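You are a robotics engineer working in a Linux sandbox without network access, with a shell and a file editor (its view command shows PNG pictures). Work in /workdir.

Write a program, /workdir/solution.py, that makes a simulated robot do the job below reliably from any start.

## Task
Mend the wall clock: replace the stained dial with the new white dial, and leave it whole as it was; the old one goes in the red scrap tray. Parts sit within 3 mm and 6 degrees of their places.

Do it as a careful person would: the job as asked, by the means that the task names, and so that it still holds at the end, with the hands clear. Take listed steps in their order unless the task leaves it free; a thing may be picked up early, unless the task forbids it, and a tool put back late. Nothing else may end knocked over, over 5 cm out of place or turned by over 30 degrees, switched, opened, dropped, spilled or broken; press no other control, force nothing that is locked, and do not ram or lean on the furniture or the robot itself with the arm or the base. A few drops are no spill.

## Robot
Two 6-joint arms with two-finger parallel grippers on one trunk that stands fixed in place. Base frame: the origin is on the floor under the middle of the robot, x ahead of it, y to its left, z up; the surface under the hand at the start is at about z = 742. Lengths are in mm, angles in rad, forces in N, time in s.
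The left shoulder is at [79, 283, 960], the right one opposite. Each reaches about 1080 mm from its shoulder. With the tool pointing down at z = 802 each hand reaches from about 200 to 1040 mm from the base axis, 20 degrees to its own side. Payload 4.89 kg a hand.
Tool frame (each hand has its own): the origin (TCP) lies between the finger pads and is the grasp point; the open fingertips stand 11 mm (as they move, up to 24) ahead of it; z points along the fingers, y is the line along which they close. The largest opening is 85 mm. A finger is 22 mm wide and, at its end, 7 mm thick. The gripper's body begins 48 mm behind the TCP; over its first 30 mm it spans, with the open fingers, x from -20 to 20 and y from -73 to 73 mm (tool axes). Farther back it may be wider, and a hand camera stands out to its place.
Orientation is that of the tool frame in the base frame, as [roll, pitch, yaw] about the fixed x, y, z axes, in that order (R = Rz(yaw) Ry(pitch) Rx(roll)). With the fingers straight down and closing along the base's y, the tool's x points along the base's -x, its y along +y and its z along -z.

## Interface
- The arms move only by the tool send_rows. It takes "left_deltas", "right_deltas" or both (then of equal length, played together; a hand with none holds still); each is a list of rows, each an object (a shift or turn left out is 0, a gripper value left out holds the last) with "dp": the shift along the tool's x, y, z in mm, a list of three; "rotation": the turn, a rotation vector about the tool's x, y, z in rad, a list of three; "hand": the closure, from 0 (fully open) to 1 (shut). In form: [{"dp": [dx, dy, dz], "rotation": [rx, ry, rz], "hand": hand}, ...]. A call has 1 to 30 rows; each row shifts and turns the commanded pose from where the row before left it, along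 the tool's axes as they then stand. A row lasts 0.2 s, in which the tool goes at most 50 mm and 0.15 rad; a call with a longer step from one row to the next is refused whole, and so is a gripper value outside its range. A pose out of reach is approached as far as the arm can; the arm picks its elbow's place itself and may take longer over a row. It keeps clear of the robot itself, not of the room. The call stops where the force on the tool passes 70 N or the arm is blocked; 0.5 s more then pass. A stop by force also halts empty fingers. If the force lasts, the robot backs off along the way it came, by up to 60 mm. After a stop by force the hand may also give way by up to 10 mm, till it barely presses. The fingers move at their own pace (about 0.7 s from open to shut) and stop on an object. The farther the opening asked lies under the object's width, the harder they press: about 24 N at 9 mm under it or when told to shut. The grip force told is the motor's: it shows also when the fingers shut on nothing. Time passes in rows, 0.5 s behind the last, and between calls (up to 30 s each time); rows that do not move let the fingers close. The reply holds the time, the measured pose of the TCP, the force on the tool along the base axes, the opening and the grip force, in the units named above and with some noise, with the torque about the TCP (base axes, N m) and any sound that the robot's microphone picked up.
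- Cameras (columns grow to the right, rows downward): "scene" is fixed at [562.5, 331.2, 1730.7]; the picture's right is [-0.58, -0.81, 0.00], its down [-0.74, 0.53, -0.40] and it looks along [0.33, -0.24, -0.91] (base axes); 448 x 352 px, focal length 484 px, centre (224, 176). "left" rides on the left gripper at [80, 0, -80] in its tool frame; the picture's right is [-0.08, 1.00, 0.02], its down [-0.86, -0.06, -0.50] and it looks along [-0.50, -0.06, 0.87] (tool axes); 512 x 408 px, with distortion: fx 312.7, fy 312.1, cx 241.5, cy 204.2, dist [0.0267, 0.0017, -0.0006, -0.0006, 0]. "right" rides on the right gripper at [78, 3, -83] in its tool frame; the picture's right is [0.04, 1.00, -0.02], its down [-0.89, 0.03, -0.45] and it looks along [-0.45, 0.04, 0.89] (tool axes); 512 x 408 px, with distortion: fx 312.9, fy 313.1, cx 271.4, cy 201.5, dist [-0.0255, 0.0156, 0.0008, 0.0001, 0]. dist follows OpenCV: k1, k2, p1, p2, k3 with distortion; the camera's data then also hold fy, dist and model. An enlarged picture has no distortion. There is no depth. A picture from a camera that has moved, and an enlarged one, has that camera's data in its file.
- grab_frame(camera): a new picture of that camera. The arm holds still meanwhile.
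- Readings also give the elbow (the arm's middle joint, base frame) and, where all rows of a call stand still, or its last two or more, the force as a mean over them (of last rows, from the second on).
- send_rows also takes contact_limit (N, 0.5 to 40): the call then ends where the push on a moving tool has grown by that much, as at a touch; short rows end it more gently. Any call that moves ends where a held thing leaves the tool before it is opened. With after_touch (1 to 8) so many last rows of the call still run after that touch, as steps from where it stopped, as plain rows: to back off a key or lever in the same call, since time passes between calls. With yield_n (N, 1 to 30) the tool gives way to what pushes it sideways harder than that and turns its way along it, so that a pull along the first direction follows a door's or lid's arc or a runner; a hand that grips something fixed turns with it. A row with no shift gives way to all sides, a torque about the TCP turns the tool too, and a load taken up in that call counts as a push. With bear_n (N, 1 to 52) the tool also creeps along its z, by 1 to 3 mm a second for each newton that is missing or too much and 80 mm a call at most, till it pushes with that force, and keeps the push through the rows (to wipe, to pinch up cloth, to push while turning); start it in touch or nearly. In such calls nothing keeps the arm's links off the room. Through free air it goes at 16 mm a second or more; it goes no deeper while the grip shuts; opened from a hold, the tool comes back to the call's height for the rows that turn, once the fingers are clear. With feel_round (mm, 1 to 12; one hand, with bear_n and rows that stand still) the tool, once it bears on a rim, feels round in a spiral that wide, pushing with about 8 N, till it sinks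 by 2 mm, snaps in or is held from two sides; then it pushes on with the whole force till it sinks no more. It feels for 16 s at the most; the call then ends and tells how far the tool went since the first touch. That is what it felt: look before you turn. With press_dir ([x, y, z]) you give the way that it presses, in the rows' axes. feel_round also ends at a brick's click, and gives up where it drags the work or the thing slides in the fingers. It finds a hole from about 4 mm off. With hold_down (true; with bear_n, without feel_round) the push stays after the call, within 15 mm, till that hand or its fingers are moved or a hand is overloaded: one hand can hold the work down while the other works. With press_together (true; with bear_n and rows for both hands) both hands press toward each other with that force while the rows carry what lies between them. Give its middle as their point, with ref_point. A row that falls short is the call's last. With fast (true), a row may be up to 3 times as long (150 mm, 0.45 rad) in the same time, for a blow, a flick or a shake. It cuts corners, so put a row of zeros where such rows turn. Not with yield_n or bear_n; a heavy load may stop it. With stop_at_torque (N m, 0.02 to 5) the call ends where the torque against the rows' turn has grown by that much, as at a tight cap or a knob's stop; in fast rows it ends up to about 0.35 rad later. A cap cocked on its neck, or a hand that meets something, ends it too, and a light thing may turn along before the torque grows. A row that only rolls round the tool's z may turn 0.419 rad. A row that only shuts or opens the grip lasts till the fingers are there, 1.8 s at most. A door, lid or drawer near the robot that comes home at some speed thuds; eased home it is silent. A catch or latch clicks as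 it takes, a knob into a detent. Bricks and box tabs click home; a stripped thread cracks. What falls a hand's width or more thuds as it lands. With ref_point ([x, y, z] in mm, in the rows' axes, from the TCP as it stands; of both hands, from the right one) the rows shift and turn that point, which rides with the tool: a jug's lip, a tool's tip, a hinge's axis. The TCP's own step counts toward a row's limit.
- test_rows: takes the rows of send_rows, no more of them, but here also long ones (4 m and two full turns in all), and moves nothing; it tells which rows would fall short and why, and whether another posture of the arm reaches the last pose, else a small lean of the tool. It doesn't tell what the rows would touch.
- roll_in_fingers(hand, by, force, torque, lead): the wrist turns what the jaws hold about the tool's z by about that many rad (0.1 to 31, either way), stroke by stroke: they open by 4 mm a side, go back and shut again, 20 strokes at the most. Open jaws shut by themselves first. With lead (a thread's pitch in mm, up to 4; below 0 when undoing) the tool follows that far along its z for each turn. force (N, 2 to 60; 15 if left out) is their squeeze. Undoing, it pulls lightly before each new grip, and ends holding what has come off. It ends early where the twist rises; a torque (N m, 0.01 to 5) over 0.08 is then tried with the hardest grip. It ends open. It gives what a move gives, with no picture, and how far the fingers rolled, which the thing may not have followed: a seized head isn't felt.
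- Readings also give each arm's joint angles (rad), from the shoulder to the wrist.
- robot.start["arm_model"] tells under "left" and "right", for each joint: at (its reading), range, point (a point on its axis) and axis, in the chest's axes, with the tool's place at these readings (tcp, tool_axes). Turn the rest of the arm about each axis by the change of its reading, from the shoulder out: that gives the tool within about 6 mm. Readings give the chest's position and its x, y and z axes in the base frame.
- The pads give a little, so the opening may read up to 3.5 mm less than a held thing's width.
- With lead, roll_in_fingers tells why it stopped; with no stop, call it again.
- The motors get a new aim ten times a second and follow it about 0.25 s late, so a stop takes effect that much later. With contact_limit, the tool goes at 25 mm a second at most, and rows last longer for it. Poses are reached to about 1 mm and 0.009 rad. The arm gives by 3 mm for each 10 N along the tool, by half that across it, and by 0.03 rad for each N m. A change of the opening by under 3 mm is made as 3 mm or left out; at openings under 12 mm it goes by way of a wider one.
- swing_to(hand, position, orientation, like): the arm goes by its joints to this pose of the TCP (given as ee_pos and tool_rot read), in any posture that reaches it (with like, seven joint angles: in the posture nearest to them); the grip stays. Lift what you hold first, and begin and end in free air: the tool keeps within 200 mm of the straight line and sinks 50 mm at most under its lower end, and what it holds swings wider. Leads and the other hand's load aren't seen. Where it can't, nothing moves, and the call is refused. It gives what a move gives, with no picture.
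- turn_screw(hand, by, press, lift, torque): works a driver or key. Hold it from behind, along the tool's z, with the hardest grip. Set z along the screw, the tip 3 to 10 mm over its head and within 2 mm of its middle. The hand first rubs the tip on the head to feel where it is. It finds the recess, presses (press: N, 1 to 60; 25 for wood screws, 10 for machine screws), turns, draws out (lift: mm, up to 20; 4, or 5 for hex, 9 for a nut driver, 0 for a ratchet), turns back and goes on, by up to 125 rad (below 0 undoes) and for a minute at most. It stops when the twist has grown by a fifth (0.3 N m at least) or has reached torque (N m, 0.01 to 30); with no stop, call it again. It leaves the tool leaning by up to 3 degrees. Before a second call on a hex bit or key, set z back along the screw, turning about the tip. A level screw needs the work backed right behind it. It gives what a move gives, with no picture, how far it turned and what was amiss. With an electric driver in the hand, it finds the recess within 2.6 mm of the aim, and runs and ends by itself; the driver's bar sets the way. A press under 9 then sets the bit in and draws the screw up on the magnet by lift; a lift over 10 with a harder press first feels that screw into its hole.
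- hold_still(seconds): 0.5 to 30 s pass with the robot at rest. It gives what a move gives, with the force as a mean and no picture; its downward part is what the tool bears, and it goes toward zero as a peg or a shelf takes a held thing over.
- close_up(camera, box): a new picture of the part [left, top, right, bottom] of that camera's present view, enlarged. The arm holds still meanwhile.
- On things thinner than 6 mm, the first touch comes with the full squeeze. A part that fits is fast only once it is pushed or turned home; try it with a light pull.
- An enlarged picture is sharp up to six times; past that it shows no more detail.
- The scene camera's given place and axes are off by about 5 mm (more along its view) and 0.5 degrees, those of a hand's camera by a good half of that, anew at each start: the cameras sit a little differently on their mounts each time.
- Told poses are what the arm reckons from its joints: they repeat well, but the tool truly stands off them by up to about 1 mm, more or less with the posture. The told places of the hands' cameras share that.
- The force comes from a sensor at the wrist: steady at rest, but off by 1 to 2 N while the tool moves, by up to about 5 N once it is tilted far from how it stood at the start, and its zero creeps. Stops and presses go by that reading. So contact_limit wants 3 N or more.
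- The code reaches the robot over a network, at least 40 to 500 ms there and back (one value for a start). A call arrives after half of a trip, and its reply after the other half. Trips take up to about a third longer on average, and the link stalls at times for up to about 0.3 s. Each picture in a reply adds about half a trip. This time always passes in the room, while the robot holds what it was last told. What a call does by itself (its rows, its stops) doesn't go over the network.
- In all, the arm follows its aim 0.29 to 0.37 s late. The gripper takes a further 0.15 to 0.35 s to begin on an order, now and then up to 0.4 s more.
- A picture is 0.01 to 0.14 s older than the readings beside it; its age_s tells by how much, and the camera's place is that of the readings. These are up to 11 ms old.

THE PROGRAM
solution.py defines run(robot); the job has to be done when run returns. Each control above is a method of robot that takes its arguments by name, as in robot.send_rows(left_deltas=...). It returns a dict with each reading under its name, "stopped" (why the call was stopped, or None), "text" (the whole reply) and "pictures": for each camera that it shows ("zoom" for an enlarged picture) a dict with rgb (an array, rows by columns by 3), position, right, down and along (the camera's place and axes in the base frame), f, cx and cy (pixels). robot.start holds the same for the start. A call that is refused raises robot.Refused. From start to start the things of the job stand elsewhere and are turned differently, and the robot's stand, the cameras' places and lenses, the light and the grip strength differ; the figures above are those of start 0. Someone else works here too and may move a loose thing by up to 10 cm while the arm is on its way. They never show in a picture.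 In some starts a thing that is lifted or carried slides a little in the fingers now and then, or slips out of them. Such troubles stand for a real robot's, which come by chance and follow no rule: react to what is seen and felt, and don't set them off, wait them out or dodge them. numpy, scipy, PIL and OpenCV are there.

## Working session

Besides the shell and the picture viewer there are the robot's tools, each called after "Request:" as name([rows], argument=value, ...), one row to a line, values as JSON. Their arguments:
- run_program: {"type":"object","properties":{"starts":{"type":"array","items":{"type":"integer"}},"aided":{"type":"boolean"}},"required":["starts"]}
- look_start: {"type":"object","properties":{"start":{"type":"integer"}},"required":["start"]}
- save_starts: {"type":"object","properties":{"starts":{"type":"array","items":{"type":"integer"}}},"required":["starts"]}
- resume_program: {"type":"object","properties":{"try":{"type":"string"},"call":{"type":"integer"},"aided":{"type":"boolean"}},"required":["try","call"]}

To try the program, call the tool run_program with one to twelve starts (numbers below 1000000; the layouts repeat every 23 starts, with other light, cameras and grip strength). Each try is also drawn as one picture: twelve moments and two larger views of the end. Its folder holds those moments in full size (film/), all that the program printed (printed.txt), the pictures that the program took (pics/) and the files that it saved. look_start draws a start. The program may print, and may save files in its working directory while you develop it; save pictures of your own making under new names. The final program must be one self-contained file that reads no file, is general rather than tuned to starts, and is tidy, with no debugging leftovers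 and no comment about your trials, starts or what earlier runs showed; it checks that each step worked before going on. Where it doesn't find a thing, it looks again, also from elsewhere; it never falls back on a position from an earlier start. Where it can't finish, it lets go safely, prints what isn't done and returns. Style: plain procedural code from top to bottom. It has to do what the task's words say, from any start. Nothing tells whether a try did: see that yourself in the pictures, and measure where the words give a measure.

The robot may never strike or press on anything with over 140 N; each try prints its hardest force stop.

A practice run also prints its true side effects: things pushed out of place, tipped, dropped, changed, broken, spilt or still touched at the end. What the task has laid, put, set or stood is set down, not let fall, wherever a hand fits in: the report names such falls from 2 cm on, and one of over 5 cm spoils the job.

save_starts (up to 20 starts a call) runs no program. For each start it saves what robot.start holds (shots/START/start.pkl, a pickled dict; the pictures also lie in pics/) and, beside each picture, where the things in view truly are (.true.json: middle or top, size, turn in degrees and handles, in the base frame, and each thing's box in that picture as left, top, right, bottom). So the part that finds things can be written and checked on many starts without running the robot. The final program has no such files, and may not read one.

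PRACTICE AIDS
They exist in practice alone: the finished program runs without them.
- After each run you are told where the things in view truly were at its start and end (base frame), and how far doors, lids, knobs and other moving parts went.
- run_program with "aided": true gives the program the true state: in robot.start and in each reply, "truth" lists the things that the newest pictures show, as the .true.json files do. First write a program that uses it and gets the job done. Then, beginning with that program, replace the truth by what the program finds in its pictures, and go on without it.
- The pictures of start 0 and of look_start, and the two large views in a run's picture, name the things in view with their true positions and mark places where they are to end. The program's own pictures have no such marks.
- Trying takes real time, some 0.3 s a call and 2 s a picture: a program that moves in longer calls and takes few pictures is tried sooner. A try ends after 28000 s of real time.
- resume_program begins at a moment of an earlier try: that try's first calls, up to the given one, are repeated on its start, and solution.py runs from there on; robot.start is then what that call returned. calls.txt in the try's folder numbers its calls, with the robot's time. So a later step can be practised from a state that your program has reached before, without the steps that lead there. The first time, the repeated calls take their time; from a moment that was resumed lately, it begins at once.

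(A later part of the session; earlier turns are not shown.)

Request:
run_program(starts=[127,128,129,130,131,132,133,134,135,136,137])

```text
start 127: the program ran to its end; ended at 589 s after 320 calls; force stops 0; side effects: none; picture: runs/042_start127/film.png
truly, at the start (base frame, mm): clock case middle [862.0, -17.0, 763.0], turned -109.0 degrees; white dial middle [812.0, -266.0, 740.0], turned 77.0 degrees; hour hand middle [844.0, -25.0, 771.0], turned 161.0 degrees; minute hand middle [870.0, -20.0, 781.0], turned -109.0 degrees; brass hand cap middle [849.0, -13.0, 794.0], turned -109.0 degrees; cream bezel middle [849.0, -13.0, 773.0], turned -109.0 degrees; stained dial middle [853.0, -14.0, 771.0], turned -109.0 degrees; scrap top [972.0, 237.0, 736.0], turned -69.0 degrees; fern stamp middle [720.0, -493.0, 743.0], turned 7.0 degrees; green paint sample middle [637.0, -562.0, 751.0], turned -100.0 degrees; pink knob pack middle [842.0, -569.0, 749.0], turned -129.0 degrees
truly, at the end (base frame, mm): clock case middle [861.0, -17.0, 763.0], turned -109.0 degrees; white dial middle [852.0, -13.0, 771.0], turned -109.0 degrees; hour hand middle [844.0, -25.0, 771.0], turned 161.0 degrees; minute hand middle [868.0, -20.0, 781.0], turned -109.0 degrees; brass hand cap middle [848.0, -12.0, 794.0], turned -108.0 degrees; cream bezel middle [848.0, -12.0, 773.0], turned -109.0 degrees; stained dial middle [974.0, 236.0, 744.0], turned -149.0 degrees; scrap top [972.0, 237.0, 736.0], turned -69.0 degrees
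Setback: stopped in row 9 (left hand): the held thing left the tool; the commanded pose is now the measured one
Setback: the fingers reach below the hour hand
The clock is mended and the stained dial lies in the tray.

start 128: the program ran to its end; ended at 524 s after 271 calls; force stops 0; side effects: none; picture: runs/042_start128/film.png
truly, at the start (base frame, mm): clock case middle [874.0, 51.0, 769.0], turned -95.0 degrees; white dial middle [814.0, -161.0, 747.0], turned -132.0 degrees; hour hand middle [859.0, 40.0, 777.0], turned 175.0 degrees; minute hand middle [881.0, 51.0, 786.0], turned -95.0 degrees; brass hand cap middle [860.0, 52.0, 799.0], turned -95.0 degrees; cream bezel middle [860.0, 52.0, 779.0], turned -95.0 degrees; stained dial middle [864.0, 52.0, 777.0], turned -95.0 degrees; scrap top [932.0, 343.0, 743.0], turned -96.0 degrees; green paint sample middle [655.0, -414.0, 758.0], turned -130.0 degrees; fern stamp middle [789.0, -415.0, 753.0], turned -10.0 degrees; blue paint sample middle [659.0, -506.0, 758.0], turned -84.0 degrees; pink knob pack middle [896.0, -454.0, 758.0], turned -82.0 degrees; dark wax puck middle [752.0, -565.0, 752.0], turned -75.0 degrees
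truly, at the end (base frame, mm): clock case middle [873.0, 50.0, 769.0], turned -95.0 degrees; white dial middle [863.0, 51.0, 777.0], turned -95.0 degrees; hour hand middle [859.0, 38.0, 777.0], turned 176.0 degrees; minute hand middle [881.0, 50.0, 786.0], turned -95.0 degrees; brass hand cap middle [860.0, 51.0, 799.0], turned -95.0 degrees; cream bezel middle [860.0, 51.0, 779.0], turned -97.0 degrees; stained dial middle [935.0, 356.0, 751.0], turned -65.0 degrees; scrap top [932.0, 343.0, 743.0], turned -96.0 degrees; green paint sample middle [655.0, -414.0, 758.0], turned -130.0 degrees
The clock is mended and the stained dial lies in the tray.

start 129: the program ran to its end; ended at 609 s after 295 calls; force stops 0; side effects: none; picture: runs/042_start129/film.png
truly, at the start (base frame, mm): clock case middle [803.0, -11.0, 774.0], turned -91.0 degrees; white dial middle [873.0, -310.0, 750.0], turned -129.0 degrees; hour hand middle [788.0, -24.0, 782.0], turned 179.0 degrees; minute hand middle [811.0, -11.0, 792.0], turned -91.0 degrees; brass hand cap middle [788.0, -11.0, 805.0], turned -91.0 degrees; cream bezel middle [788.0, -11.0, 784.0], turned -91.0 degrees; stained dial middle [793.0, -11.0, 782.0], turned -91.0 degrees; scrap top [872.0, 243.0, 746.0], turned -76.0 degrees; red scrap tray middle [872.0, 243.0, 755.0], turned -76.0 degrees; green paint sample middle [559.0, -503.0, 762.0], turned -60.0 degrees; fern stamp middle [716.0, -495.0, 754.0], turned -8.0 degrees; pink knob pack middle [805.0, -541.0, 788.0], turned -4.0 degrees; blue paint sample middle [532.0, -581.0, 762.0], turned -58.0 degrees
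truly, at the end (base frame, mm): clock case middle [802.0, -13.0, 774.0], turned -92.0 degrees; white dial middle [791.0, -12.0, 782.0], turned -92.0 degrees; hour hand middle [787.0, -25.0, 782.0], turned 178.0 degrees; minute hand middle [809.0, -13.0, 792.0], turned -92.0 degrees; brass hand cap middle [787.0, -12.0, 805.0], turned -90.0 degrees; cream bezel middle [787.0, -12.0, 784.0], turned -92.0 degrees; stained dial middle [870.0, 255.0, 754.0], turned -66.0 degrees; scrap top [872.0, 243.0, 746.0], turned -76.0 degrees
The clock is mended and the stained dial lies in the tray.

start 130: the program ran to its end; ended at 517 s after 274 calls; force stops 0; side effects: none; picture: runs/042_start130/film.png
truly, at the start (base frame, mm): clock case middle [642.0, 364.0, 772.0], turned -46.0 degrees; white dial middle [573.0, 659.0, 748.0], turned 99.0 degrees; hour hand middle [641.0, 344.0, 780.0], turned -136.0 degrees; minute hand middle [648.0, 369.0, 790.0], turned -46.0 degrees; brass hand cap middle [632.0, 354.0, 803.0], turned -46.0 degrees; cream bezel middle [632.0, 354.0, 782.0], turned -46.0 degrees; stained dial middle [635.0, 357.0, 780.0], turned -46.0 degrees; scrap top [789.0, 138.0, 744.0], turned -76.0 degrees; green paint sample middle [797.0, -15.0, 759.0], turned -3.0 degrees; red scrap tray middle [789.0, 138.0, 753.0], turned -76.0 degrees; blue paint sample middle [855.0, -88.0, 759.0], turned -112.0 degrees; fern stamp middle [889.0, 0.0, 753.0], turned 67.0 degrees
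truly, at the end (base frame, mm): clock case middle [641.0, 364.0, 772.0], turned -46.0 degrees; white dial middle [634.0, 357.0, 780.0], turned -46.0 degrees; hour hand middle [640.0, 344.0, 780.0], turned -136.0 degrees; minute hand middle [646.0, 369.0, 790.0], turned -46.0 degrees; brass hand cap middle [631.0, 354.0, 803.0], turned -47.0 degrees; cream bezel middle [631.0, 354.0, 782.0], turned -46.0 degrees; stained dial middle [788.0, 146.0, 752.0], turned -57.0 degrees; scrap top [789.0, 138.0, 744.0], turned -76.0 degrees
The clock is mended and the stained dial lies in the tray.

start 131: the program ran to its end; ended at 762 s after 353 calls; force stops 0; side effects: none; picture: runs/042_start131/film.png
truly, at the start (base frame, mm): clock case middle [783.0, -226.0, 775.0], turned -124.0 degrees; white dial middle [761.0, -489.0, 750.0], turned -82.0 degrees; hour hand middle [762.0, -229.0, 784.0], turned 146.0 degrees; minute hand middle [790.0, -231.0, 795.0], turned -124.0 degrees; brass hand cap middle [770.0, -217.0, 809.0], turned -124.0 degrees; cream bezel middle [770.0, -217.0, 786.0], turned -124.0 degrees; stained dial middle [774.0, -220.0, 784.0], turned -124.0 degrees; scrap top [985.0, -21.0, 745.0], turned -146.0 degrees; green paint sample middle [391.0, -623.0, 761.0], turned -67.0 degrees; fern stamp middle [591.0, -654.0, 753.0], turned -23.0 degrees
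truly, at the end (base frame, mm): clock case middle [783.0, -227.0, 775.0], turned -124.0 degrees; white dial middle [774.0, -220.0, 784.0], turned -124.0 degrees; hour hand middle [762.0, -230.0, 784.0], turned 146.0 degrees; minute hand middle [790.0, -231.0, 795.0], turned -124.0 degrees; brass hand cap middle [770.0, -218.0, 809.0], turned -122.0 degrees; cream bezel middle [770.0, -218.0, 786.0], turned -125.0 degrees; stained dial middle [986.0, -23.0, 753.0], turned 143.0 degrees; scrap top [985.0, -21.0, 745.0], turned -146.0 degrees; green paint sample middle [391.0, -623.0, 761.0], turned -67.0 degrees
Setback: stopped in row 5 (right hand): the held thing left the tool; the commanded pose is now the measured one
The clock is mended and the stained dial lies in the tray.

start 132: the program ran to its end; ended at 562 s after 301 calls; force stops 0; side effects: none; picture: runs/042_start132/film.png
truly, at the start (base frame, mm): clock case middle [867.0, -81.0, 767.0], turned -111.0 degrees; white dial middle [880.0, 191.0, 744.0], turned 12.0 degrees; hour hand middle [849.0, -88.0, 775.0], turned 159.0 degrees; minute hand middle [875.0, -84.0, 785.0], turned -111.0 degrees; brass hand cap middle [854.0, -76.0, 798.0], turned -111.0 degrees; cream bezel middle [854.0, -76.0, 777.0], turned -111.0 degrees; stained dial middle [858.0, -77.0, 775.0], turned -111.0 degrees; scrap top [793.0, -362.0, 740.0], turned -110.0 degrees; red scrap tray middle [793.0, -362.0, 748.0], turned -110.0 degrees; green paint sample middle [576.0, -478.0, 756.0], turned -77.0 degrees; blue paint sample middle [578.0, -600.0, 756.0], turned -85.0 degrees; fern stamp middle [704.0, -619.0, 749.0], turned 2.0 degrees; pink knob pack middle [813.0, -624.0, 754.0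], turned -81.0 degrees; dark wax puck middle [630.0, -688.0, 750.0], turned 61.0 degrees
truly, at the end (base frame, mm): clock case middle [867.0, -80.0, 767.0], turned -112.0 degrees; white dial middle [858.0, -76.0, 775.0], turned -111.0 degrees; hour hand middle [849.0, -87.0, 775.0], turned 159.0 degrees; minute hand middle [874.0, -83.0, 785.0], turned -111.0 degrees; brass hand cap middle [854.0, -75.0, 798.0], turned -112.0 degrees; cream bezel middle [854.0, -75.0, 777.0], turned -121.0 degrees; stained dial middle [791.0, -369.0, 747.0], turned -140.0 degrees; scrap top [793.0, -362.0, 740.0], turned -110.0 degrees; green paint sample middle [576.0, -478.0, 756.0], turned -77.0 degrees
Setback: the arm fell short
The clock is mended and the stained dial lies in the tray.

start 133: the program ran to its end; ended at 630 s after 311 calls; force stops 0; side effects: none; picture: runs/042_start133/film.png
truly, at the start (base frame, mm): clock case middle [865.0, -46.0, 777.0], turned -118.0 degrees; white dial middle [866.0, -313.0, 754.0], turned 109.0 degrees; hour hand middle [845.0, -51.0, 786.0], turned 152.0 degrees; minute hand middle [872.0, -50.0, 796.0], turned -118.0 degrees; brass hand cap middle [852.0, -39.0, 810.0], turned -118.0 degrees; cream bezel middle [852.0, -39.0, 788.0], turned -118.0 degrees; stained dial middle [856.0, -41.0, 786.0], turned -118.0 degrees; scrap top [990.0, 215.0, 749.0], turned -123.0 degrees; green paint sample middle [641.0, -496.0, 764.0], turned -52.0 degrees; fern stamp middle [773.0, -486.0, 757.0], turned -15.0 degrees
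truly, at the end (base frame, mm): clock case middle [864.0, -45.0, 777.0], turned -117.0 degrees; white dial middle [854.0, -40.0, 786.0], turned -117.0 degrees; hour hand middle [845.0, -51.0, 786.0], turned 154.0 degrees; minute hand middle [872.0, -49.0, 796.0], turned -117.0 degrees; brass hand cap middle [851.0, -38.0, 810.0], turned -124.0 degrees; cream bezel middle [851.0, -38.0, 788.0], turned -116.0 degrees; stained dial middle [993.0, 226.0, 757.0], turned -112.0 degrees; scrap top [990.0, 215.0, 749.0], turned -123.0 degrees; green paint sample middle [641.0, -496.0, 764.0], turned -52.0 degrees
Setback: the fingers missed the cap
The clock is mended and the stained dial lies in the tray.

start 134: the program ran to its end; ended at 535 s after 287 calls; force stops 0; side effects: none; picture: runs/042_start134/film.png
truly, at the start (base frame, mm): clock case middle [775.0, -415.0, 772.0], turned -127.0 degrees; white dial middle [485.0, -578.0, 746.0], turned -31.0 degrees; hour hand middle [754.0, -417.0, 781.0], turned 143.0 degrees; minute hand middle [782.0, -420.0, 791.0], turned -127.0 degrees; brass hand cap middle [763.0, -406.0, 805.0], turned -127.0 degrees; cream bezel middle [763.0, -406.0, 783.0], turned -127.0 degrees; stained dial middle [767.0, -408.0, 781.0], turned -127.0 degrees; scrap top [895.0, -211.0, 742.0], turned -105.0 degrees
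truly, at the end (base frame, mm): clock case middle [775.0, -415.0, 772.0], turned -127.0 degrees; white dial middle [767.0, -408.0, 781.0], turned -126.0 degrees; hour hand middle [755.0, -417.0, 781.0], turned 144.0 degrees; minute hand middle [783.0, -420.0, 791.0], turned -126.0 degrees; brass hand cap middle [763.0, -406.0, 805.0], turned -127.0 degrees; cream bezel middle [763.0, -406.0, 783.0], turned -125.0 degrees; stained dial middle [900.0, -205.0, 750.0], turned -146.0 degrees; scrap top [895.0, -211.0, 742.0], turned -105.0 degrees
The clock is mended and the stained dial lies in the tray.

start 135: the program ran to its end; ended at 480 s after 264 calls; force stops 0; side effects: none; picture: runs/042_start135/film.png
truly, at the start (base frame, mm): clock case middle [750.0, 239.0, 777.0], turned -73.0 degrees; white dial middle [929.0, 29.0, 755.0], turned 95.0 degrees; hour hand middle [741.0, 223.0, 785.0], turned -163.0 degrees; minute hand middle [758.0, 242.0, 794.0], turned -73.0 degrees; brass hand cap middle [737.0, 235.0, 807.0], turned -73.0 degrees; cream bezel middle [737.0, 235.0, 787.0], turned -73.0 degrees; stained dial middle [741.0, 237.0, 785.0], turned -73.0 degrees; scrap top [760.0, 506.0, 751.0], turned -55.0 degrees; red scrap tray middle [760.0, 506.0, 759.0], turned -55.0 degrees; green paint sample middle [713.0, -279.0, 767.0], turned -116.0 degrees; blue paint sample middle [752.0, -339.0, 767.0], turned -67.0 degrees; fern stamp middle [852.0, -248.0, 760.0], turned 60.0 degrees
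truly, at the end (base frame, mm): clock case middle [750.0, 239.0, 777.0], turned -73.0 degrees; white dial middle [741.0, 236.0, 785.0], turned -73.0 degrees; hour hand middle [741.0, 224.0, 785.0], turned -163.0 degrees; minute hand middle [757.0, 242.0, 794.0], turned -73.0 degrees; brass hand cap middle [737.0, 235.0, 807.0], turned -73.0 degrees; cream bezel middle [737.0, 235.0, 787.0], turned -73.0 degrees; stained dial middle [754.0, 513.0, 759.0], turned -54.0 degrees; scrap top [760.0, 506.0, 751.0], turned -55.0 degrees
truly, parts that move: brown carton left bottom flap turns from 90 (shut) to 0 (open) degrees: 0 at the start, 0 to 0 on the way, 0 at the end; brown carton left wall turns from 90 (shut) to 0 (open) degrees: 2 at the start, 2 to 2 on the way, 2 at the end
The clock is mended and the stained dial lies in the tray.

start 136: the program ran to its end; ended at 515 s after 274 calls; force stops 0; side effects: none; picture: runs/042_start136/film.png
truly, at the start (base frame, mm): clock case middle [831.0, 223.0, 771.0], turned -73.0 degrees; white dial middle [913.0, -20.0, 749.0], turned -155.0 degrees; hour hand middle [822.0, 207.0, 779.0], turned -163.0 degrees; minute hand middle [838.0, 225.0, 789.0], turned -73.0 degrees; brass hand cap middle [818.0, 219.0, 801.0], turned -73.0 degrees; cream bezel middle [818.0, 219.0, 781.0], turned -73.0 degrees; stained dial middle [822.0, 220.0, 779.0], turned -73.0 degrees; scrap top [795.0, 463.0, 746.0], turned -55.0 degrees; green paint sample middle [702.0, -217.0, 762.0], turned -106.0 degrees; fern stamp middle [793.0, -147.0, 754.0], turned 16.0 degrees; blue paint sample middle [703.0, -317.0, 762.0], turned -45.0 degrees; red scrap tray middle [795.0, 463.0, 754.0], turned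 -55.0 degrees
truly, at the end (base frame, mm): clock case middle [830.0, 223.0, 771.0], turned -72.0 degrees; white dial middle [821.0, 220.0, 779.0], turned -72.0 degrees; hour hand middle [821.0, 207.0, 779.0], turned -162.0 degrees; minute hand middle [837.0, 225.0, 789.0], turned -72.0 degrees; brass hand cap middle [817.0, 219.0, 801.0], turned -75.0 degrees; cream bezel middle [817.0, 219.0, 781.0], turned -72.0 degrees; stained dial middle [790.0, 472.0, 753.0], turned -54.0 degrees; scrap top [795.0, 463.0, 746.0], turned -55.0 degrees
The clock is mended and the stained dial lies in the tray.

start 137: the program ran to its end; ended at 579 s after 310 calls; force stops 0; side effects: none; picture: runs/042_start137/film.png
truly, at the start (base frame, mm): clock case middle [893.0, 87.0, 766.0], turned -72.0 degrees; white dial middle [784.0, -174.0, 741.0], turned 160.0 degrees; hour hand middle [882.0, 68.0, 775.0], turned -162.0 degrees; minute hand middle [901.0, 89.0, 786.0], turned -72.0 degrees; brass hand cap middle [878.0, 82.0, 799.0], turned -72.0 degrees; cream bezel middle [878.0, 82.0, 777.0], turned -72.0 degrees; stained dial middle [882.0, 83.0, 775.0], turned -72.0 degrees; scrap top [848.0, 403.0, 736.0], turned -73.0 degrees; red scrap tray middle [848.0, 403.0, 745.0], turned -73.0 degrees; fern stamp middle [785.0, -347.0, 745.0], turned -12.0 degrees; green paint sample middle [726.0, -419.0, 752.0], turned -105.0 degrees
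truly, at the end (base frame, mm): clock case middle [890.0, 89.0, 766.0], turned -72.0 degrees; white dial middle [879.0, 85.0, 775.0], turned -71.0 degrees; hour hand middle [880.0, 71.0, 775.0], turned -161.0 degrees; minute hand middle [898.0, 92.0, 786.0], turned -71.0 degrees; brass hand cap middle [875.0, 84.0, 799.0], turned -70.0 degrees; cream bezel middle [875.0, 84.0, 777.0], turned -81.0 degrees; stained dial middle [846.0, 417.0, 745.0], turned -33.0 degrees; scrap top [848.0, 403.0, 736.0], turned -73.0 degrees
Setback: the bezel is not to be seen in the fingers
Setback: the bezel did not come to stand at the right height
Setback: the bezel did not come to stand at the right height
Setback: the bezel did not come to stand at the right height
The clock is mended and the stained dial lies in the tray.
```

View /workdir/runs/042_start137/film.png

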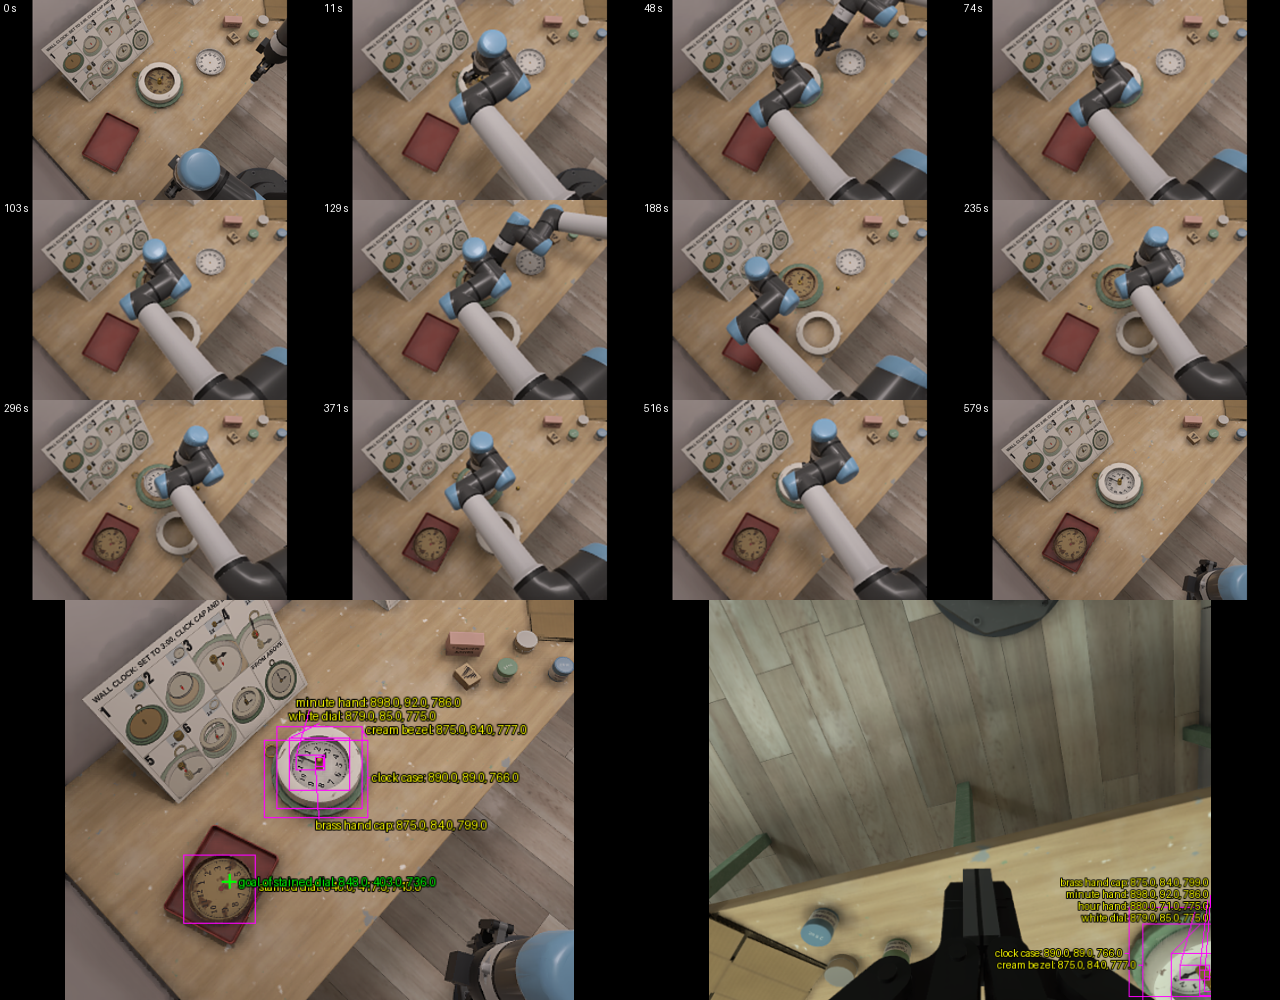

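```bash
cd /workdir; mkdir -p tmp/src_v042 && cp src/*.py tmp/src_v042/ && cp solution.py tmp/solution_v042.py; cat src/80_task.py
```

```text
# ---------------------------------------------------------------- handling parts

ARM_STIFFNESS = 2.2  # N per mm
# Ever harder pulls: the force that holds the clock down, and how far the pulling hand aims above its grip.
PULLS = {"bezel": ((20, 5), (30, 9), (45, 14), (52, 20)),
         "cap": ((20, 8), (20, 14), (28, 18), (38, 23), (48, 29), (52, 38))}
# Sliding pads hold better at speed: ever brisker tugs (how far, mm a row) for a cap that the fingers slid off.
TUGS = ((25, 3), (60, 150), (100, 150))


def holding(w, hand):
    """Whether the fingers stand as far apart as the part in hand is wide."""
    gap = w.now[hand + "_finger_gap"]
    width = BULK[w.held][0][3] if abs(w.grip[2, 1]) > 0.7 else WIDTH[w.held]
    return 0.7 < gap < 8 if w.held in DIALS else abs(gap - width * w.scale) < 4


def height_over(w, hand, tool):
    """How far the hand now stands above a tool pose."""
    return w.now[hand + "_ee_pos"][2] - tool[2, 3]


def touch(w, hand, tool):
    """Lower the fingers till they touch, which should be at this pose."""
    move(w, hand, [raised(tool, HOVER)], 4, contact_limit=5)
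    settle(w, hand, raised(tool, HOVER))
    if not follow(w, hand, [raised(tool, -7)], 1, contact_limit=4):
        raise Setback("the fingers did not meet the clock")


def bear(w, hand, force):
    """Press straight down with this force, till the hand is moved again."""
    send(w, hand, [{}] * 12, bear_n=force, press_dir=(-w.aim[hand][2, :3]).tolist(), hold_down=True)
    w.aim[hand] = raised(tool_pose(w, hand), -w.now[hand + "_force"][2] / ARM_STIFFNESS)


def lend_hand(w, helper, tool, gap):
    """Bring the second hand's fingers to touch the clock beside the first."""
    aside, *rest_of_way = way_in(tool)
    move(w, helper, route(w, helper, aside, 85), 40, gap)
    move(w, helper, rest_of_way, 5, contact_limit=8)
    touch(w, helper, tool)


def withdraw(w, helper):
    """Take the second hand off the clock and aside. Fingers that spring back may stop a move, which then goes on."""
    if apart(w.aim[helper], w.rest[helper]) > 5:
        aside, back, over = way_in(raised(tool_pose(w, helper), 2))
        for pose, step in ((over, 3), (back, 10), (aside, 15)):
            for _ in range(3):
                if "left the tool" not in (follow(w, helper, [pose], step) or ""):
                    break
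        rest(w, helper)


def pull_off(w, hand, name):
    """Pull the held part out of its catch, harder each time, while the other hand holds the clock down."""
    helper, start, slack = OTHER[hand], w.aim[hand], w.now[hand + "_force"][2]
    tools, costs, gap = steadying_poses(w, helper, name)
    tools, (costs,) = side_by_side(start[None], WIDTH[name], tools, costs, gap)
    pulls = [(hold, stretch, 2) for hold, stretch in PULLS[name]]
    if name == "cap" and name in w.stuck:
        pulls = [(52, *TUGS[:w.stuck.count(name)][-1])]
    # Open fingers give way under much more than their own grip force.
    hardest, free = max(20, w.now[hand + "_grasp_force"]) if gap else np.inf, False
    try:
        if not np.isfinite(costs.min()):
            raise Setback("the other hand cannot hold the clock down")
        lend_hand(w, helper, tools[costs.argmin()], gap)
        for hold, stretch, step in pulls:
            bear(w, helper, min(hold, hardest))
            stopped = follow(w, hand, [raised(start, stretch)], step, fast=step > 50)
            eased = height_over(w, hand, start) > 4 and slack - w.now[hand + "_force"][2] < 5
            free = "pop" in w.heard or (eased and holding(w, hand))
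            if free or stopped:
                break
        if not free:
            w.stuck.append(name)
            raise Setback(f"the {name} did not come off")
    finally:
        if not free:
            follow(w, hand, [start if holding(w, hand) else w.aim[hand]], 2)
            set_gap(w, hand, opening(w, name))
        withdraw(w, helper)


def ease_off(w, hand, name):
    """Lift the held part a little way up the post. A dial that comes along under it is put back and pressed free."""
    start = w.aim[hand]
    move(w, hand, [raised(start, 12)], 0.7)
    if w.stack[1:] == [name] and w.stack[0] in DIALS and dial_has_risen(w, look(w, hand), 11):
        follow(w, hand, [start], 1, contact_limit=4)
        set_gap(w, hand, opening(w, name))
        follow(w, hand, [raised(start, -12)], 0.5, contact_limit=4 + 2 * w.setbacks)
        move(w, hand, [raised(start, 50)], 7)
        raise Setback(f"the dial came up with the {name}")


def pick_up(w, name, goal):
    """Take a part and lift it clear. Returns the hand, and the goal and place that the grip was chosen for."""
    for _ in range(4):
        w.clutter[known_ground(w)] = 0
        hand, grip, next_goal, place = plan_move(w, name, goal)
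        expected, was = w.pose[name] @ grip, whereabouts(w, name)
        travel(w, hand, raised(expected, 55), opening(w, name) + (16 if name in SMALL else 0))
        locate(w, hand, name)
        tool = w.pose[name] @ grip
        if whereabouts(w, name) != was:
            raise Setback(f"the {name} does not lie as it did")
        as_expected = apart(tool, expected) < 15 and np.linalg.norm(turn_of(inverse(tool) @ expected)) < 0.15
        if as_expected and np.isfinite(strain(w, hand, tool)):
            break
    else:
        raise Setback(f"the {name} was never where it had been seen")
    if not np.allclose(w.aim[hand], raised(expected, 55)):
        travel(w, hand, raised(tool, 55), opening(w, name))
    move(w, hand, [raised(tool, 45), raised(tool, 20)], 10, opening(w, name))
    settle(w, hand, raised(tool, 20))
    if follow(w, hand, [tool], 4, contact_limit=5) and height_over(w, hand, tool) > 2.5:
        raise Setback(f"the fingers met something above the {name}")
    w.held, w.holder, w.heard = name, hand, ""
    set_gap(w, hand, 0)
    w.grip = inverse(w.pose[name]) @ tool_pose(w, hand)
    if not holding(w, hand):
        let_go(w, hand)
        if name in w.stack[len(w.fitted):] and w.setbacks > 1:
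            w.lost = w.stack.pop()
        raise Setback(f"the fingers missed the {name}")
    if name in w.stack:
        if name in CLICKING:
            pull_off(w, hand, name)
        else:
            ease_off(w, hand, name)
        w.stack.remove(name)
        del w.fitted[len(w.stack):]
        move(w, hand, [raised(tool, max(height_over(w, hand, tool) + 2, post_top(w) + 8 - w.pose[name][2, 3]))], 4)
    else:
        move(w, hand, [raised(w.aim[hand], 20)], 4)
    return hand, next_goal, place


def post_top(w):
    return w.bench + 63 * w.scale


def hover_pose(w, goal, place):
    """Where the tool holds a part for the last look before it goes down to its place."""
    return raised(place, post_top(w) + 24 - place[2, 3] if goal == "clock" else 45) @ w.grip


def look_past_load(w, hand, goal):
    """Measure how the held part sits. Returns the pictures, less what that part hides."""
    if not holding(w, hand):
        raise Setback(f"the {w.held} is no longer in the fingers")
    views = [look(w, hand)]
    post = apply(w.pose["case"], grid((-10, 10), (-10, 10), (45, 63)) * w.scale)
    if w.held in SMALL:
        points = corners_of(w, w.held, views[0].tool @ inverse(w.grip), 10)
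        views.append(look_closely(w, hand, np.vstack([points, post]) if goal == "clock" else points))
    if not measure_grip(w, views[-1]) and goal == "clock":
        raise Setback(f"the {w.held} is not to be seen in the fingers")
    views = [behind(w, view, w.held) for view in views]
    if goal == "clock" and not w.stack and in_sight(w, views[0], w.pose["case"], NOON_MARKS) > 0.7:
        points = np.vstack([post, apply(w.pose["case"], NOON_MARKS[:, :3] * w.scale)])
        views.append(behind(w, look_closely(w, hand, points), w.held))
    return views


def vantage(w, hand, view, above, goal):
    """A tool pose near `above` from which fingers and load, as this view shows them, hide least of the goal."""
    if goal == "tray":
        groups = [apply(w.pose["tray"], grid((-0.5, 0, 0.5), (-0.5, 0, 0.5), [1]) * [*w.tray_size, TRAY_RIM])] * 3
    else:
        landmarks = line(32 * UP, 66 * UP, 5), NOON_MARKS, circle(75, 32, 20)
        groups = [apply(w.pose["case"], edges[:, :3] * w.scale) for edges in landmarks]
    tools = scatter(above, 160, 20, (0, -0.6, 0.6), (0, 40, 80))
    cameras = inverse(tools @ inverse(view.tool) @ view.pose)
    clear = cv2.erode(view.clear, np.ones((21, 21)))
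    hidden = sum(1 - sample(clear, pixels(view, apply(cameras, points))).mean(1) for points in groups)
    detour = (apart(tools, above) / 200 + apart(tools, w.aim[hand]) / 400 + (tools[:, 2, 3] - above[2, 3]) / 50
              + np.abs(wrap(yaw_of(tools) - yaw_of(above))))
    costs = strain(w, hand, tools, 0, terrain(w, [w.held])) + 5 * hidden + detour + (apart(tools, w.aim[hand]) < 15)
    return tools[costs.argmin()]


def line_up(w, hand, goal, place):
    """Bring the held part over its place, checking both by sight. Returns the place as it now is."""
    name, host = w.held, {"clock": "case", "tray": "tray"}.get(goal)
    on_host = inverse(w.pose[host]) @ place if host else None
    goal_known, views = True, None
    if goal == "clock" and name in DIALS:
        goal_known, views = False, look_past_load(w, hand, None)
    for _ in range(7):
        above = hover_pose(w, goal, place)
        if not np.isfinite(strain(w, hand, place @ w.grip)):
            raise Setback(f"the {name} cannot be put there as it is held")
        travel(w, hand, above if goal_known else vantage(w, hand, views[0], above, goal))
        views = look_past_load(w, hand, goal)
        if host:
            goal_known = track_clock(w, views) if goal == "clock" else track_tray(w, views[0])
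            place = w.pose[host] @ on_host
        change = inverse(w.aim[hand]) @ hover_pose(w, goal, place)
        if goal_known and within(change, 8, 0.15):
            return place
    raise Setback(f"the {name} could not be lined up with its place")


def fingertips_level(w, tool):
    """The height of the gripper's lowest point while it holds its part at this pose."""
    return apply(tool, gripper_points(WIDTH[w.held] * w.scale))[:, 2].min()


def let_go(w, hand):
    """Open the fingers and draw them back."""
    name = w.held
    w.pose[name] = tool_pose(w, hand) @ inverse(w.grip)
    set_gap(w, hand, opening(w, name))
    w.held = None
    clear = w.aim[hand] @ frame((0, 0, -12))
    move(w, hand, [clear, raised(clear, 43)], 7)


def set_down(w, hand, goal, place):
    """Lower the held part till it stands on the bench or in the tray, and let go."""
    name, ground = w.held, w.bench + TRAY_FLOOR * (goal == "tray")
    tool = line_up(w, hand, goal, place) @ w.grip
    tool = raised(tool, max(0, ground - fingertips_level(w, tool)))
    move(w, hand, [raised(tool, 40)], 6)
    touched = (follow(w, hand, [raised(tool, 4)], 4, contact_limit=4)
               or follow(w, hand, [raised(tool, -6)], 0.8, contact_limit=3))
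    if not touched or not holding(w, hand) or height_over(w, hand, tool) > 2.2 + w.setbacks + 2 * (name not in SMALL):
        w.bad_spots.append(place)
        raise Setback(f"the {name} did not come to stand at the right height")
    let_go(w, hand)
    pose = w.pose[name] if tilt_of(w.pose[name]) > 0.3 else level(place_of(w.pose[name]), yaw_of(w.pose[name]))
    w.pose[name] = raised(pose, ground - apply(pose, hull_of(w, name))[:, 2].min())
    locate(w, hand, name)


def sits_true(w, name):
    """Whether a part is on its seat: sideways, in height, in tilt and, unless it is round, in turn."""
    off = inverse(seat_of(w, name)) @ w.pose[name]
    well_turned = name in CLICKING or abs(yaw_of(off)) < 0.06
    return np.hypot(*off[:2, 3]) < 2 and abs(off[2, 3]) < 2 and tilt_of(off) < 0.035 and well_turned


def inspect(w, hand, name):
    """Measure how the part last put on sits on the clock."""
    locate(w, hand, "case")
    shape, seat, view = clock_shape(w, name), seat_of(w, name), w.last_view[hand]
    if name in SMALL:
        view = look_closely(w, hand, corners_of(w, name, seat, 14))
        seeds = scatter(seat, 0, 1, np.arange(-0.6, 0.61, 0.04) if name in POINTERS else (0,), np.arange(0, 9))
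        pose, mark = search(w, [view], shape, seeds, 1, [0.2, 0.2, 1, 0.005, 0.005, 0.04 * (name in POINTERS)], tries=2)
    else:
        pose, mark = search(w, [view], shape, scatter(seat, 4, 2), 2, [1, 1, 2, 0.03, 0.03, 0], tries=1)
    pose = confirmed(w, [view], name, pose, mark, FREE)
    if pose is None:
        w.lost = w.stack.pop()
        raise Setback(f"the {name} is not to be seen on the clock")
    w.pose[name] = pose
    if not sits_true(w, name):
        raise Setback(f"the {name} does not sit true")


def press_home(w, hand, name):
    """Press on a part with shut fingers, harder each time, till it snaps in: on the bezel, from both sides at once."""
    helper, top = OTHER[hand], top_of(w, name)
    across = (70 * w.scale if name == "bezel" else 0) * heading(w.ahead + 1.2 * SIDE[hand])
    tools, costs = touches(w, hand, top + across, (-0.2, 0, 0.2, 0.4, 0.6))
    costs += np.abs(wrap(yaw_of(tools) - yaw_of(w.aim[hand]))) / 4
    if name == "bezel":
        others, pairs = side_by_side(tools, 0, *helping_touches(w, helper, top - across))
        costs += pairs.min(1)
    if not np.isfinite(costs.min()):
        raise Setback(f"the {name} is out of reach for pressing")
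    tool = tools[costs.argmin()]
    travel(w, hand, raised(tool, 30), 0)
    try:
        touch(w, hand, tool)
        if name == "bezel":
            lend_hand(w, helper, others[pairs[costs.argmin()].argmin()], 0)
        for force in (6, 12, 20, 30, 40, 52):
            for presser in (HANDS if name == "bezel" else [hand]):
                bear(w, presser, force)
            if snapped(w):
                return
        follow(w, hand, [raised(w.aim[hand], -5)], 0.7)
        if not snapped(w):
            raise Setback(f"the {name} did not snap in")
    finally:
        follow(w, hand, [raised(tool, 6)], 3)
        withdraw(w, helper)
        follow(w, hand, [raised(tool, 50)], 10)
        w.aim[hand] = tool_pose(w, hand)


def snapped(w):
    return "snap" in w.heard or "click" in w.heard


def lower_to_seat(w, hand, place):
    """Lower the held part over the post. Returns whether it came to bear at the height of its seat."""
    name, tool = w.held, place @ w.grip
    if fingertips_level(w, tool) < place[2, 3] + 0.3:
        raise Setback(f"the fingers reach below the {name}")
    entry = 9 if name == "bezel" else post_top(w) + 3 - place[2, 3]
    move(w, hand, [raised(tool, height_over(w, hand, tool) - 5)], 4)
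    move(w, hand, [raised(tool, entry)], 4, contact_limit=6)
    settle(w, hand, raised(tool, entry))
    w.heard = ""
    if name in CLICKING:
        touched = follow(w, hand, [raised(tool, -7)], 0.8, contact_limit=8)
    else:
        touched = (all(follow(w, hand, [raised(tool, 2)], step, contact_limit=6) for step in (1.6, 0.8, 0.8))
                   or follow(w, hand, [raised(tool, -4)], 0.5, contact_limit=3))
    return touched and holding(w, hand) and abs(height_over(w, hand, tool)) < 2.5


def mount(w, hand):
    """Put the held part on its seat, check how it sits, and press it home if it clicks on."""
    name = w.held
    for twist in (0, 0.03, -0.03):
        place = line_up(w, hand, "clock", seat_of(w, name) @ level((0, 0, 0), twist * (name in DIALS)))
        if lower_to_seat(w, hand, place):
            break
        move(w, hand, [hover_pose(w, "clock", place)], 3)
    else:
        raise Setback(f"the {name} did not go down to its seat")
    let_go(w, hand)
    w.pose[name] = seat_of(w, name)
    w.stack.append(name)
    inspect(w, hand, name)
    if name in CLICKING and not snapped(w):
        press_home(w, hand, name)
    w.fitted.append(name)


# ---------------------------------------------------------------- the job

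def recover(w):
    """After a setback: put down whatever is still held, and find again whatever has gone missing."""
    hand, name = w.holder, w.held
    if name in w.stack:
        w.held = None
    elif name and holding(w, hand):
        places, costs = places_for(w, name, "bench", w.grip[None])
        costs = costs + reach_costs(w, hand, name, places @ w.grip)
        set_down(w, hand, "bench", places[costs.argmin(), 0])
    elif name:
        w.pose[name], w.held, w.lost = tool_pose(w, hand) @ inverse(w.grip), None, name
    elif w.setbacks in (2, 4) and strays(w):
        w.lost = w.lost or strays(w)[0]
    if w.lost:
        if not find_again(w, hand or w.main, w.lost):
            raise Setback(f"the {w.lost} was not found")
        w.lost = None
    if not w.clock_known and not strays(w):
        locate(w, w.main, "case")


def strays(w):
    """The parts that lie neither on their seats nor flat on the ground, the topmost first."""
    return sorted((name for name in SEATS if whereabouts(w, name) == "astray"), key=lambda name: -w.pose[name][2, 3])


def steps_left(w):
    """What is still to be done as things now stand: pairs of a part and where it has to go."""
    good = 0
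    while good < len(w.fitted) and sits_true(w, w.fitted[good]):
        good += 1
    off = strays(w) + w.stack[good:][::-1] + ["stained dial"] * (whereabouts(w, "stained dial") == "bench")
    if off == w.stack[good:] == MENDED[good:good + 1]:
        off = []
    removals = [(name, "tray" if name == "stained dial" else "bench") for name in off]
    return removals + [(name, "clock") for name in MENDED[good:]]


def look_over(w):
    """A last look at the clock and into the tray."""
    for name in ("case", "stained dial"):
        spot = place_of(w.pose[name])
        hand = min(HANDS, key=lambda each: np.linalg.norm(spot - w.shoulder[each]))
        go_and_see(w, hand, spot, 240)
        locate(w, hand, name)
    locate(w, hand, "tray")


def mend(w):
    """Do step after step, each chosen anew from how things stand, and try again after setbacks."""
    for _ in range(50):
        try:
            if not w.stock_taken:
                take_stock(w)
            recover(w)
            for name, goal in steps_left(w)[:1]:
                hand, goal, place = pick_up(w, name, goal)
                if goal == "clock":
                    mount(w, hand)
                else:
                    set_down(w, hand, goal, place)
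                w.setbacks = 0
            if not steps_left(w):
                look_over(w)
            if not steps_left(w):
                return
        except (Setback, w.robot.Refused, ValueError, cv2.error) as setback:
            print(f"Setback: {setback}")
            w.setbacks += 1
            if w.setbacks > 6:
                break
    raise Setback("there were too many setbacks")


def stand_clear(w):
    """Put down what is still in the fingers, right where it is, and take both arms back."""
    if w.held and w.held not in w.stack:
        hand = w.holder
        follow(w, hand, [raised(w.aim[hand], w.bench - fingertips_level(w, w.aim[hand]))], 4, contact_limit=4)
        set_gap(w, hand, opening(w, w.held))
    w.held = None
    for hand in HANDS:
        follow(w, hand, route(w, hand, w.rest[hand], w.now[hand + "_finger_gap"]), 30)


def new_world(robot):
    """All that the program knows, as it stands before it has looked at anything."""
    start, nowhere = robot.start, (heading(0.0), -np.inf)
    w = SimpleNamespace(robot=robot, now=start, heard="", held=None, holder=None, grip=None, lost=None,
                        stock_taken=False, bad_spots=[], stuck=[], setbacks=0, dice=np.random.default_rng(0),
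                        clutter=np.zeros(MAP_CELLS.shape[:2]), ahead=0.0, front=nowhere, wall=nowhere,
                        bench=BENCH_ABOUT, scale=1.0, pose={}, clock_known=True, fitted=[],
                        stack=["stained dial", "hour hand", "minute hand", "cap", "bezel"],
                        tweak={camera: np.eye(4) for camera in ("scene", *HANDS)}, mount={}, last_view={})
    w.aim = {hand: tool_pose(w, hand) for hand in HANDS}
    w.rest = dict(w.aim)
    w.shoulder = {hand: np.add(start["chest position"], start["arm_model"][hand]["point"][0]) for hand in HANDS}
    return w


def run(robot):
    w = new_world(robot)
    try:
        mend(w)
        print("The clock is mended and the stained dial lies in the tray.")
    except Setback as setback:
        left = ", ".join(f"{name} to the {goal}" for name, goal in steps_left(w)) if w.stock_taken else "everything"
        print(f"Stopped: {setback}. Not done: {left or 'the last check'}.")
    finally:
        stand_clear(w)
```

```bash
cd /workdir && ls runs/042_start137 runs/042_start137/pics | tr '\n' ' ' | cut -c1-2500; echo; sed -n 225,275p runs/042_start137/calls.txt | cut -c1-260
```

```text
runs/042_start137: calls.txt film film.png pics printed.txt solution.py  runs/042_start137/pics: 000_left.json 000_left.png 000_right.json 000_right.png 000_scene.json 000_scene.png 001_scene.json 001_scene.png 004_left.json 004_left.png 005_right.json 005_right.png 007_scene.json 007_scene.png 010_left.json 010_left.png 012_left.json 012_left.png 015_left.json 015_left.png 017_left.json 017_left.png 020_scene.json 020_scene.png 021_left.json 021_left.png 022_right.json 022_right.png 023_zoom.json 023_zoom.png 024_zoom.json 024_zoom.png 027_left.json 027_left.png 053_left.json 053_left.png 060_left.json 060_left.png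 063_left.json 063_left.png 090_left.json 090_left.png 091_zoom.json 091_zoom.png 098_left.json 098_left.png 099_zoom.json 099_zoom.png 103_left.json 103_left.png 112_left.json 112_left.png 113_zoom.json 113_zoom.png 120_left.json 120_left.png 121_zoom.json 121_zoom.png 123_left.json 123_left.png 129_left.json 129_left.png 132_left.json 132_left.png 133_zoom.json 133_zoom.png 140_left.json 140_left.png 141_zoom.json 141_zoom.png 145_left.json 145_left.png 156_left.json 156_left.png 163_left.json 163_left.png 166_left.json 166_left.png 172_left.json 172_left.png 176_left.json 176_left.png 177_zoom.json 177_zoom.png 179_left.json 179_left.png 189_left.json 189_left.png 191_left.json 191_left.png 192_zoom.json 192_zoom.png 201_left.json 201_left.png 202_zoom.json 202_zoom.png 210_left.json 210_left.png 211_zoom.json 211_zoom.png 213_left.json 213_left.png 214_zoom.json 214_zoom.png 222_left.json 222_left.png 223_zoom.json 223_zoom.png 234_left.json 234_left.png 235_zoom.json 235_zoom.png 237_left.json 237_left.png 238_zoom.json 238_zoom.png 245_left.json 245_left.png 246_zoom.json 246_zoom.png 253_left.json 253_left.png 254_zoom.json 254_zoom.png 265_left.json 265_left.png 274_left.json 274_left.png 277_left.json 277_left.png 279_left.json 279_left.png 284_left.json 284_left.png 290_left.json 290_left.png 295_left.json 295_left.png 298_left.json 298_left.png 300_left.json 300_left.png 306_left.json 306_left.png 309_left.json 309_left.png 317_left.json 317_left.png 324_left.json 324_left.png 347_left.json 347_left.png 348_left.json 348_left.png 350_left.json 350_left.png 352_left.json 352_left.png 353_left.json 353_left.png 

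225 423.1 s send_rows
226 423.3 s grab_frame
227 425.4 s send_rows
228 426.6 s send_rows
229 428.7 s send_rows
230 430.5 s send_rows
231 432.6 s send_rows
232 434.2 s send_rows
233 437.2 s send_rows
234 437.3 s grab_frame
235 439.5 s send_rows
236 441.6 s send_rows
237 441.7 s grab_frame
238 445.6 s send_rows
239 445.7 s grab_frame
240 447.4 s send_rows
241 449.7 s send_rows
242 451.3 s send_rows
243 454.3 s send_rows
244 454.4 s grab_frame
245 456.0 s send_rows
246 458.4 s send_rows
247 460.0 s send_rows
248 461.6 s send_rows
249 461.7 s grab_frame
250 463.3 s send_rows
251 465.6 s send_rows
252 467.2 s send_rows
253 468.6 s send_rows
254 468.7 s grab_frame
255 470.5 s send_rows
256 472.5 s send_rows
257 472.6 s grab_frame
258 474.4 s send_rows
259 474.6 s grab_frame
260 476.2 s send_rows
261 479.1 s send_rows
262 481.6 s send_rows
263 483.1 s send_rows
264 485.7 s send_rows
265 485.8 s grab_frame
266 488.1 s send_rows
267 488.2 s grab_frame
268 490.4 s send_rows
269 491.5 s send_rows
270 493.7 s send_rows
271 495.5 s send_rows
272 497.6 s send_rows
273 499.2 s send_rows
274 502.3 s send_rows
275 502.4 s grab_frame
```

```bash
cd /workdir && grep -n "fell short" src/*.py; sed -n '/^def send/,/^def travel/p' src/50_motion.py | head -120
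```

```text
src/50_motion.py:107:        return "the arm fell short"
def send(w, hand, rows, **limits):
    """Play rows. Returns why they were stopped, if they were."""
    w.now = w.robot.send_rows(**{hand + "_deltas": rows}, **limits)
    listen(w, w.now)
    if w.now["stopped"]:
        w.aim[hand] = tool_pose(w, hand)
    return w.now["stopped"]


def follow(w, hand, poses, step, gap=None, **limits):
    """Take the tool through poses at `step` mm a row. Returns why it stopped short, if it did."""
    poses = np.array([w.aim[hand], *poses])
    legs = inverse(poses[:-1]) @ poses[1:]
    shifts, turns = place_of(legs), turn_of(legs)
    durations = np.maximum(np.linalg.norm(shifts, axis=1) / step, np.linalg.norm(turns, axis=1) / 0.12)
    lengths = np.r_[0, np.cumsum(durations + 1e-9)]
    progress = np.interp(np.linspace(0, lengths[-1], int(np.ceil(lengths[-1])) + 1), lengths, np.arange(len(poses)))
    leg = np.minimum(progress.astype(int), len(legs) - 1)
    path = poses[leg] @ frame((progress - leg)[:, None] * shifts[leg], (progress - leg)[:, None] * turns[leg])
    rows = [{"dp": place_of(row).tolist(), "rotation": turn_of(row).tolist()} for row in inverse(path[:-1]) @ path[1:]]
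    if gap is not None:
        rows[0]["hand"] = 1 - gap / 85
        rows += [{}] * (5 - len(rows))
    for first in range(0, len(rows), 29):
        if send(w, hand, rows[first:first + 29] + [{}], **limits):
            return w.now["stopped"]
    w.aim[hand] = poses[-1]
    if np.linalg.norm(place_of(poses[-1]) - w.now[hand + "_ee_pos"]) > 15 + np.linalg.norm(w.now[hand + "_force"]):
        w.aim[hand] = tool_pose(w, hand)
        return "the arm fell short"
    return None


def move(w, hand, poses, step, gap=None, **limits):
    """Like follow, but a stop is a setback."""
    stopped = follow(w, hand, poses, step, gap, **limits)
    if stopped:
        raise Setback(stopped)


def settle(w, hand, goal):
    """Take out what the arm misses its aim by."""
    for _ in range(3):
        miss = inverse(goal) @ tool_pose(w, hand)
        if apart(goal, tool_pose(w, hand)) < 0.6 and within(miss, 1, 0.008):
            return
        w.aim[hand] = goal @ frame(0.7 * place_of(miss), 0.6 * turn_of(miss))
        move(w, hand, [goal], 2)


def set_gap(w, hand, gap):
    send(w, hand, [{"hand": 1 - gap / 85}, {}])
    return w.now[hand + "_finger_gap"]


def route(w, hand, goal, gap):
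    """Poses to the goal that keep the tool and its load over the terrain, and the arm in range and off the wall."""
    start = w.aim[hand]
    progress = np.linspace(0, 1, 60)[:, None]
    swing = wrap(yaw_of(goal) - yaw_of(start))
    ways = []
    for turn in (swing, swing - np.copysign(2 * np.pi, swing)):
        lean = turn_of(inverse(level((0, 0, 0), turn) @ start) @ goal)
        way = frame(turn=progress * turn * UP) @ start @ frame(turn=progress * lean)
        way[:, :3, 3] = place_of(start) + progress * (place_of(goal) - place_of(start))
        ways.append(way)
    way = min(ways, key=lambda poses: np.abs(np.diff(posture(w, hand, poses)[1])).sum())
    points = gripper_points(gap)
    if w.held and hand == w.holder:
        middles, radii, _ = bulk_of(w, w.held, np.eye(4))
        spokes = np.vstack([share * heading(np.arange(0, 6.28, 0.15)) for share in np.linspace(0.1, 1, 7)])
        load = np.vstack([middle + radius * spokes for middle, radius in zip(middles, radii)])
        points = np.vstack([points, apply(inverse(w.grip), load)])
    heights = np.maximum(ndimage.maximum_filter(terrain(w, [w.held]), footprint=disc(14)), w.bench + 25)
    for _ in range(4):
        swept = apply(way, points)
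        needed = way[:, 2, 3] + np.maximum(0, (map_value(heights, swept) + 14 - swept[..., 2]).max(1))
        distance = apart(way, start) + 60 * np.abs(np.unwrap(yaw_of(way)) - yaw_of(start))
        way[:, 2, 3] = (needed - 0.7 * np.maximum(0, np.abs(distance[:, None] - distance) - 15)).max(1)
        excess = np.maximum(0, posture(w, hand, way)[0] - LONGEST_SPAN + 6)
        way[:, :2, 3] -= excess[:, None] * unit(way[:, :2, 3] - w.shoulder[hand][:2])
        room = wall_room(w, hand, way)
        way[:, :3, 3] += np.maximum(0, min(20, room[0], room[-1]) - room)[:, None] * w.wall[0]
    return [*way, goal]


def rest(w, hand):
    if apart(w.aim[hand], w.rest[hand]) > 5:
        move(w, hand, route(w, hand, w.rest[hand], w.now[hand + "_finger_gap"]), 45)


def face(w, point):
    """Open both hands and draw them back to rest, each on the line from its shoulder to this point."""
    w.ahead = bearing(point)
    for hand in HANDS:
        x, y, _ = w.shoulder[hand] + 400 * heading(bearing(point - w.shoulder[hand]))
        w.rest[hand] = level((x, y, w.bench + 320), w.ahead + np.pi + 0.35 * SIDE[hand]) @ FINGERS_DOWN
        move(w, hand, route(w, hand, w.rest[hand], 85), 40, 85)


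def travel(w, hand, goal, gap=None):
```

```bash
cd /workdir && cat tools/tile.py | head -30; cd runs/042_start137/pics && python3 - <<'E'
from PIL import Image, ImageDraw
import json
ns=['265','274','277','279','284','290','295','298','300','306','309','317']
W,H=400,319
im=Image.new('RGB',(W*4,H*3))
for i,n in enumerate(ns):
    p=Image.open(n+'_left.png').convert('RGB').resize((W,H))
    j=json.load(open(n+'_left.json'))
    ImageDraw.Draw(p).text((4,4),n+' '+str([round(v) for v in j['position']]),fill=(255,255,0))
    im.paste(p,((i%4)*W,(i//4)*H))
im.save('/workdir/tmp/t137.png')
E
```

```text
import cv2,numpy as np
def tile(ims,cols,size=None,labels=None,out='/workdir/tmp/a.png'):
    if size is None: size=ims[0].shape[1::-1]
    ims=[cv2.resize(np.ascontiguousarray(i),size,interpolation=cv2.INTER_AREA) for i in ims]
    for k,i in enumerate(ims):
        if labels: cv2.putText(i,str(labels[k]),(2,13),0,0.45,(0,0,0),3); cv2.putText(i,str(labels[k]),(2,13),0,0.45,(255,255,0))
    while len(ims)%cols: ims.append(ims[0]*0)
    cv2.imwrite(out,np.vstack([np.hstack(ims[i:i+cols]) for i in range(0,len(ims),cols)])[...,::-1])
```

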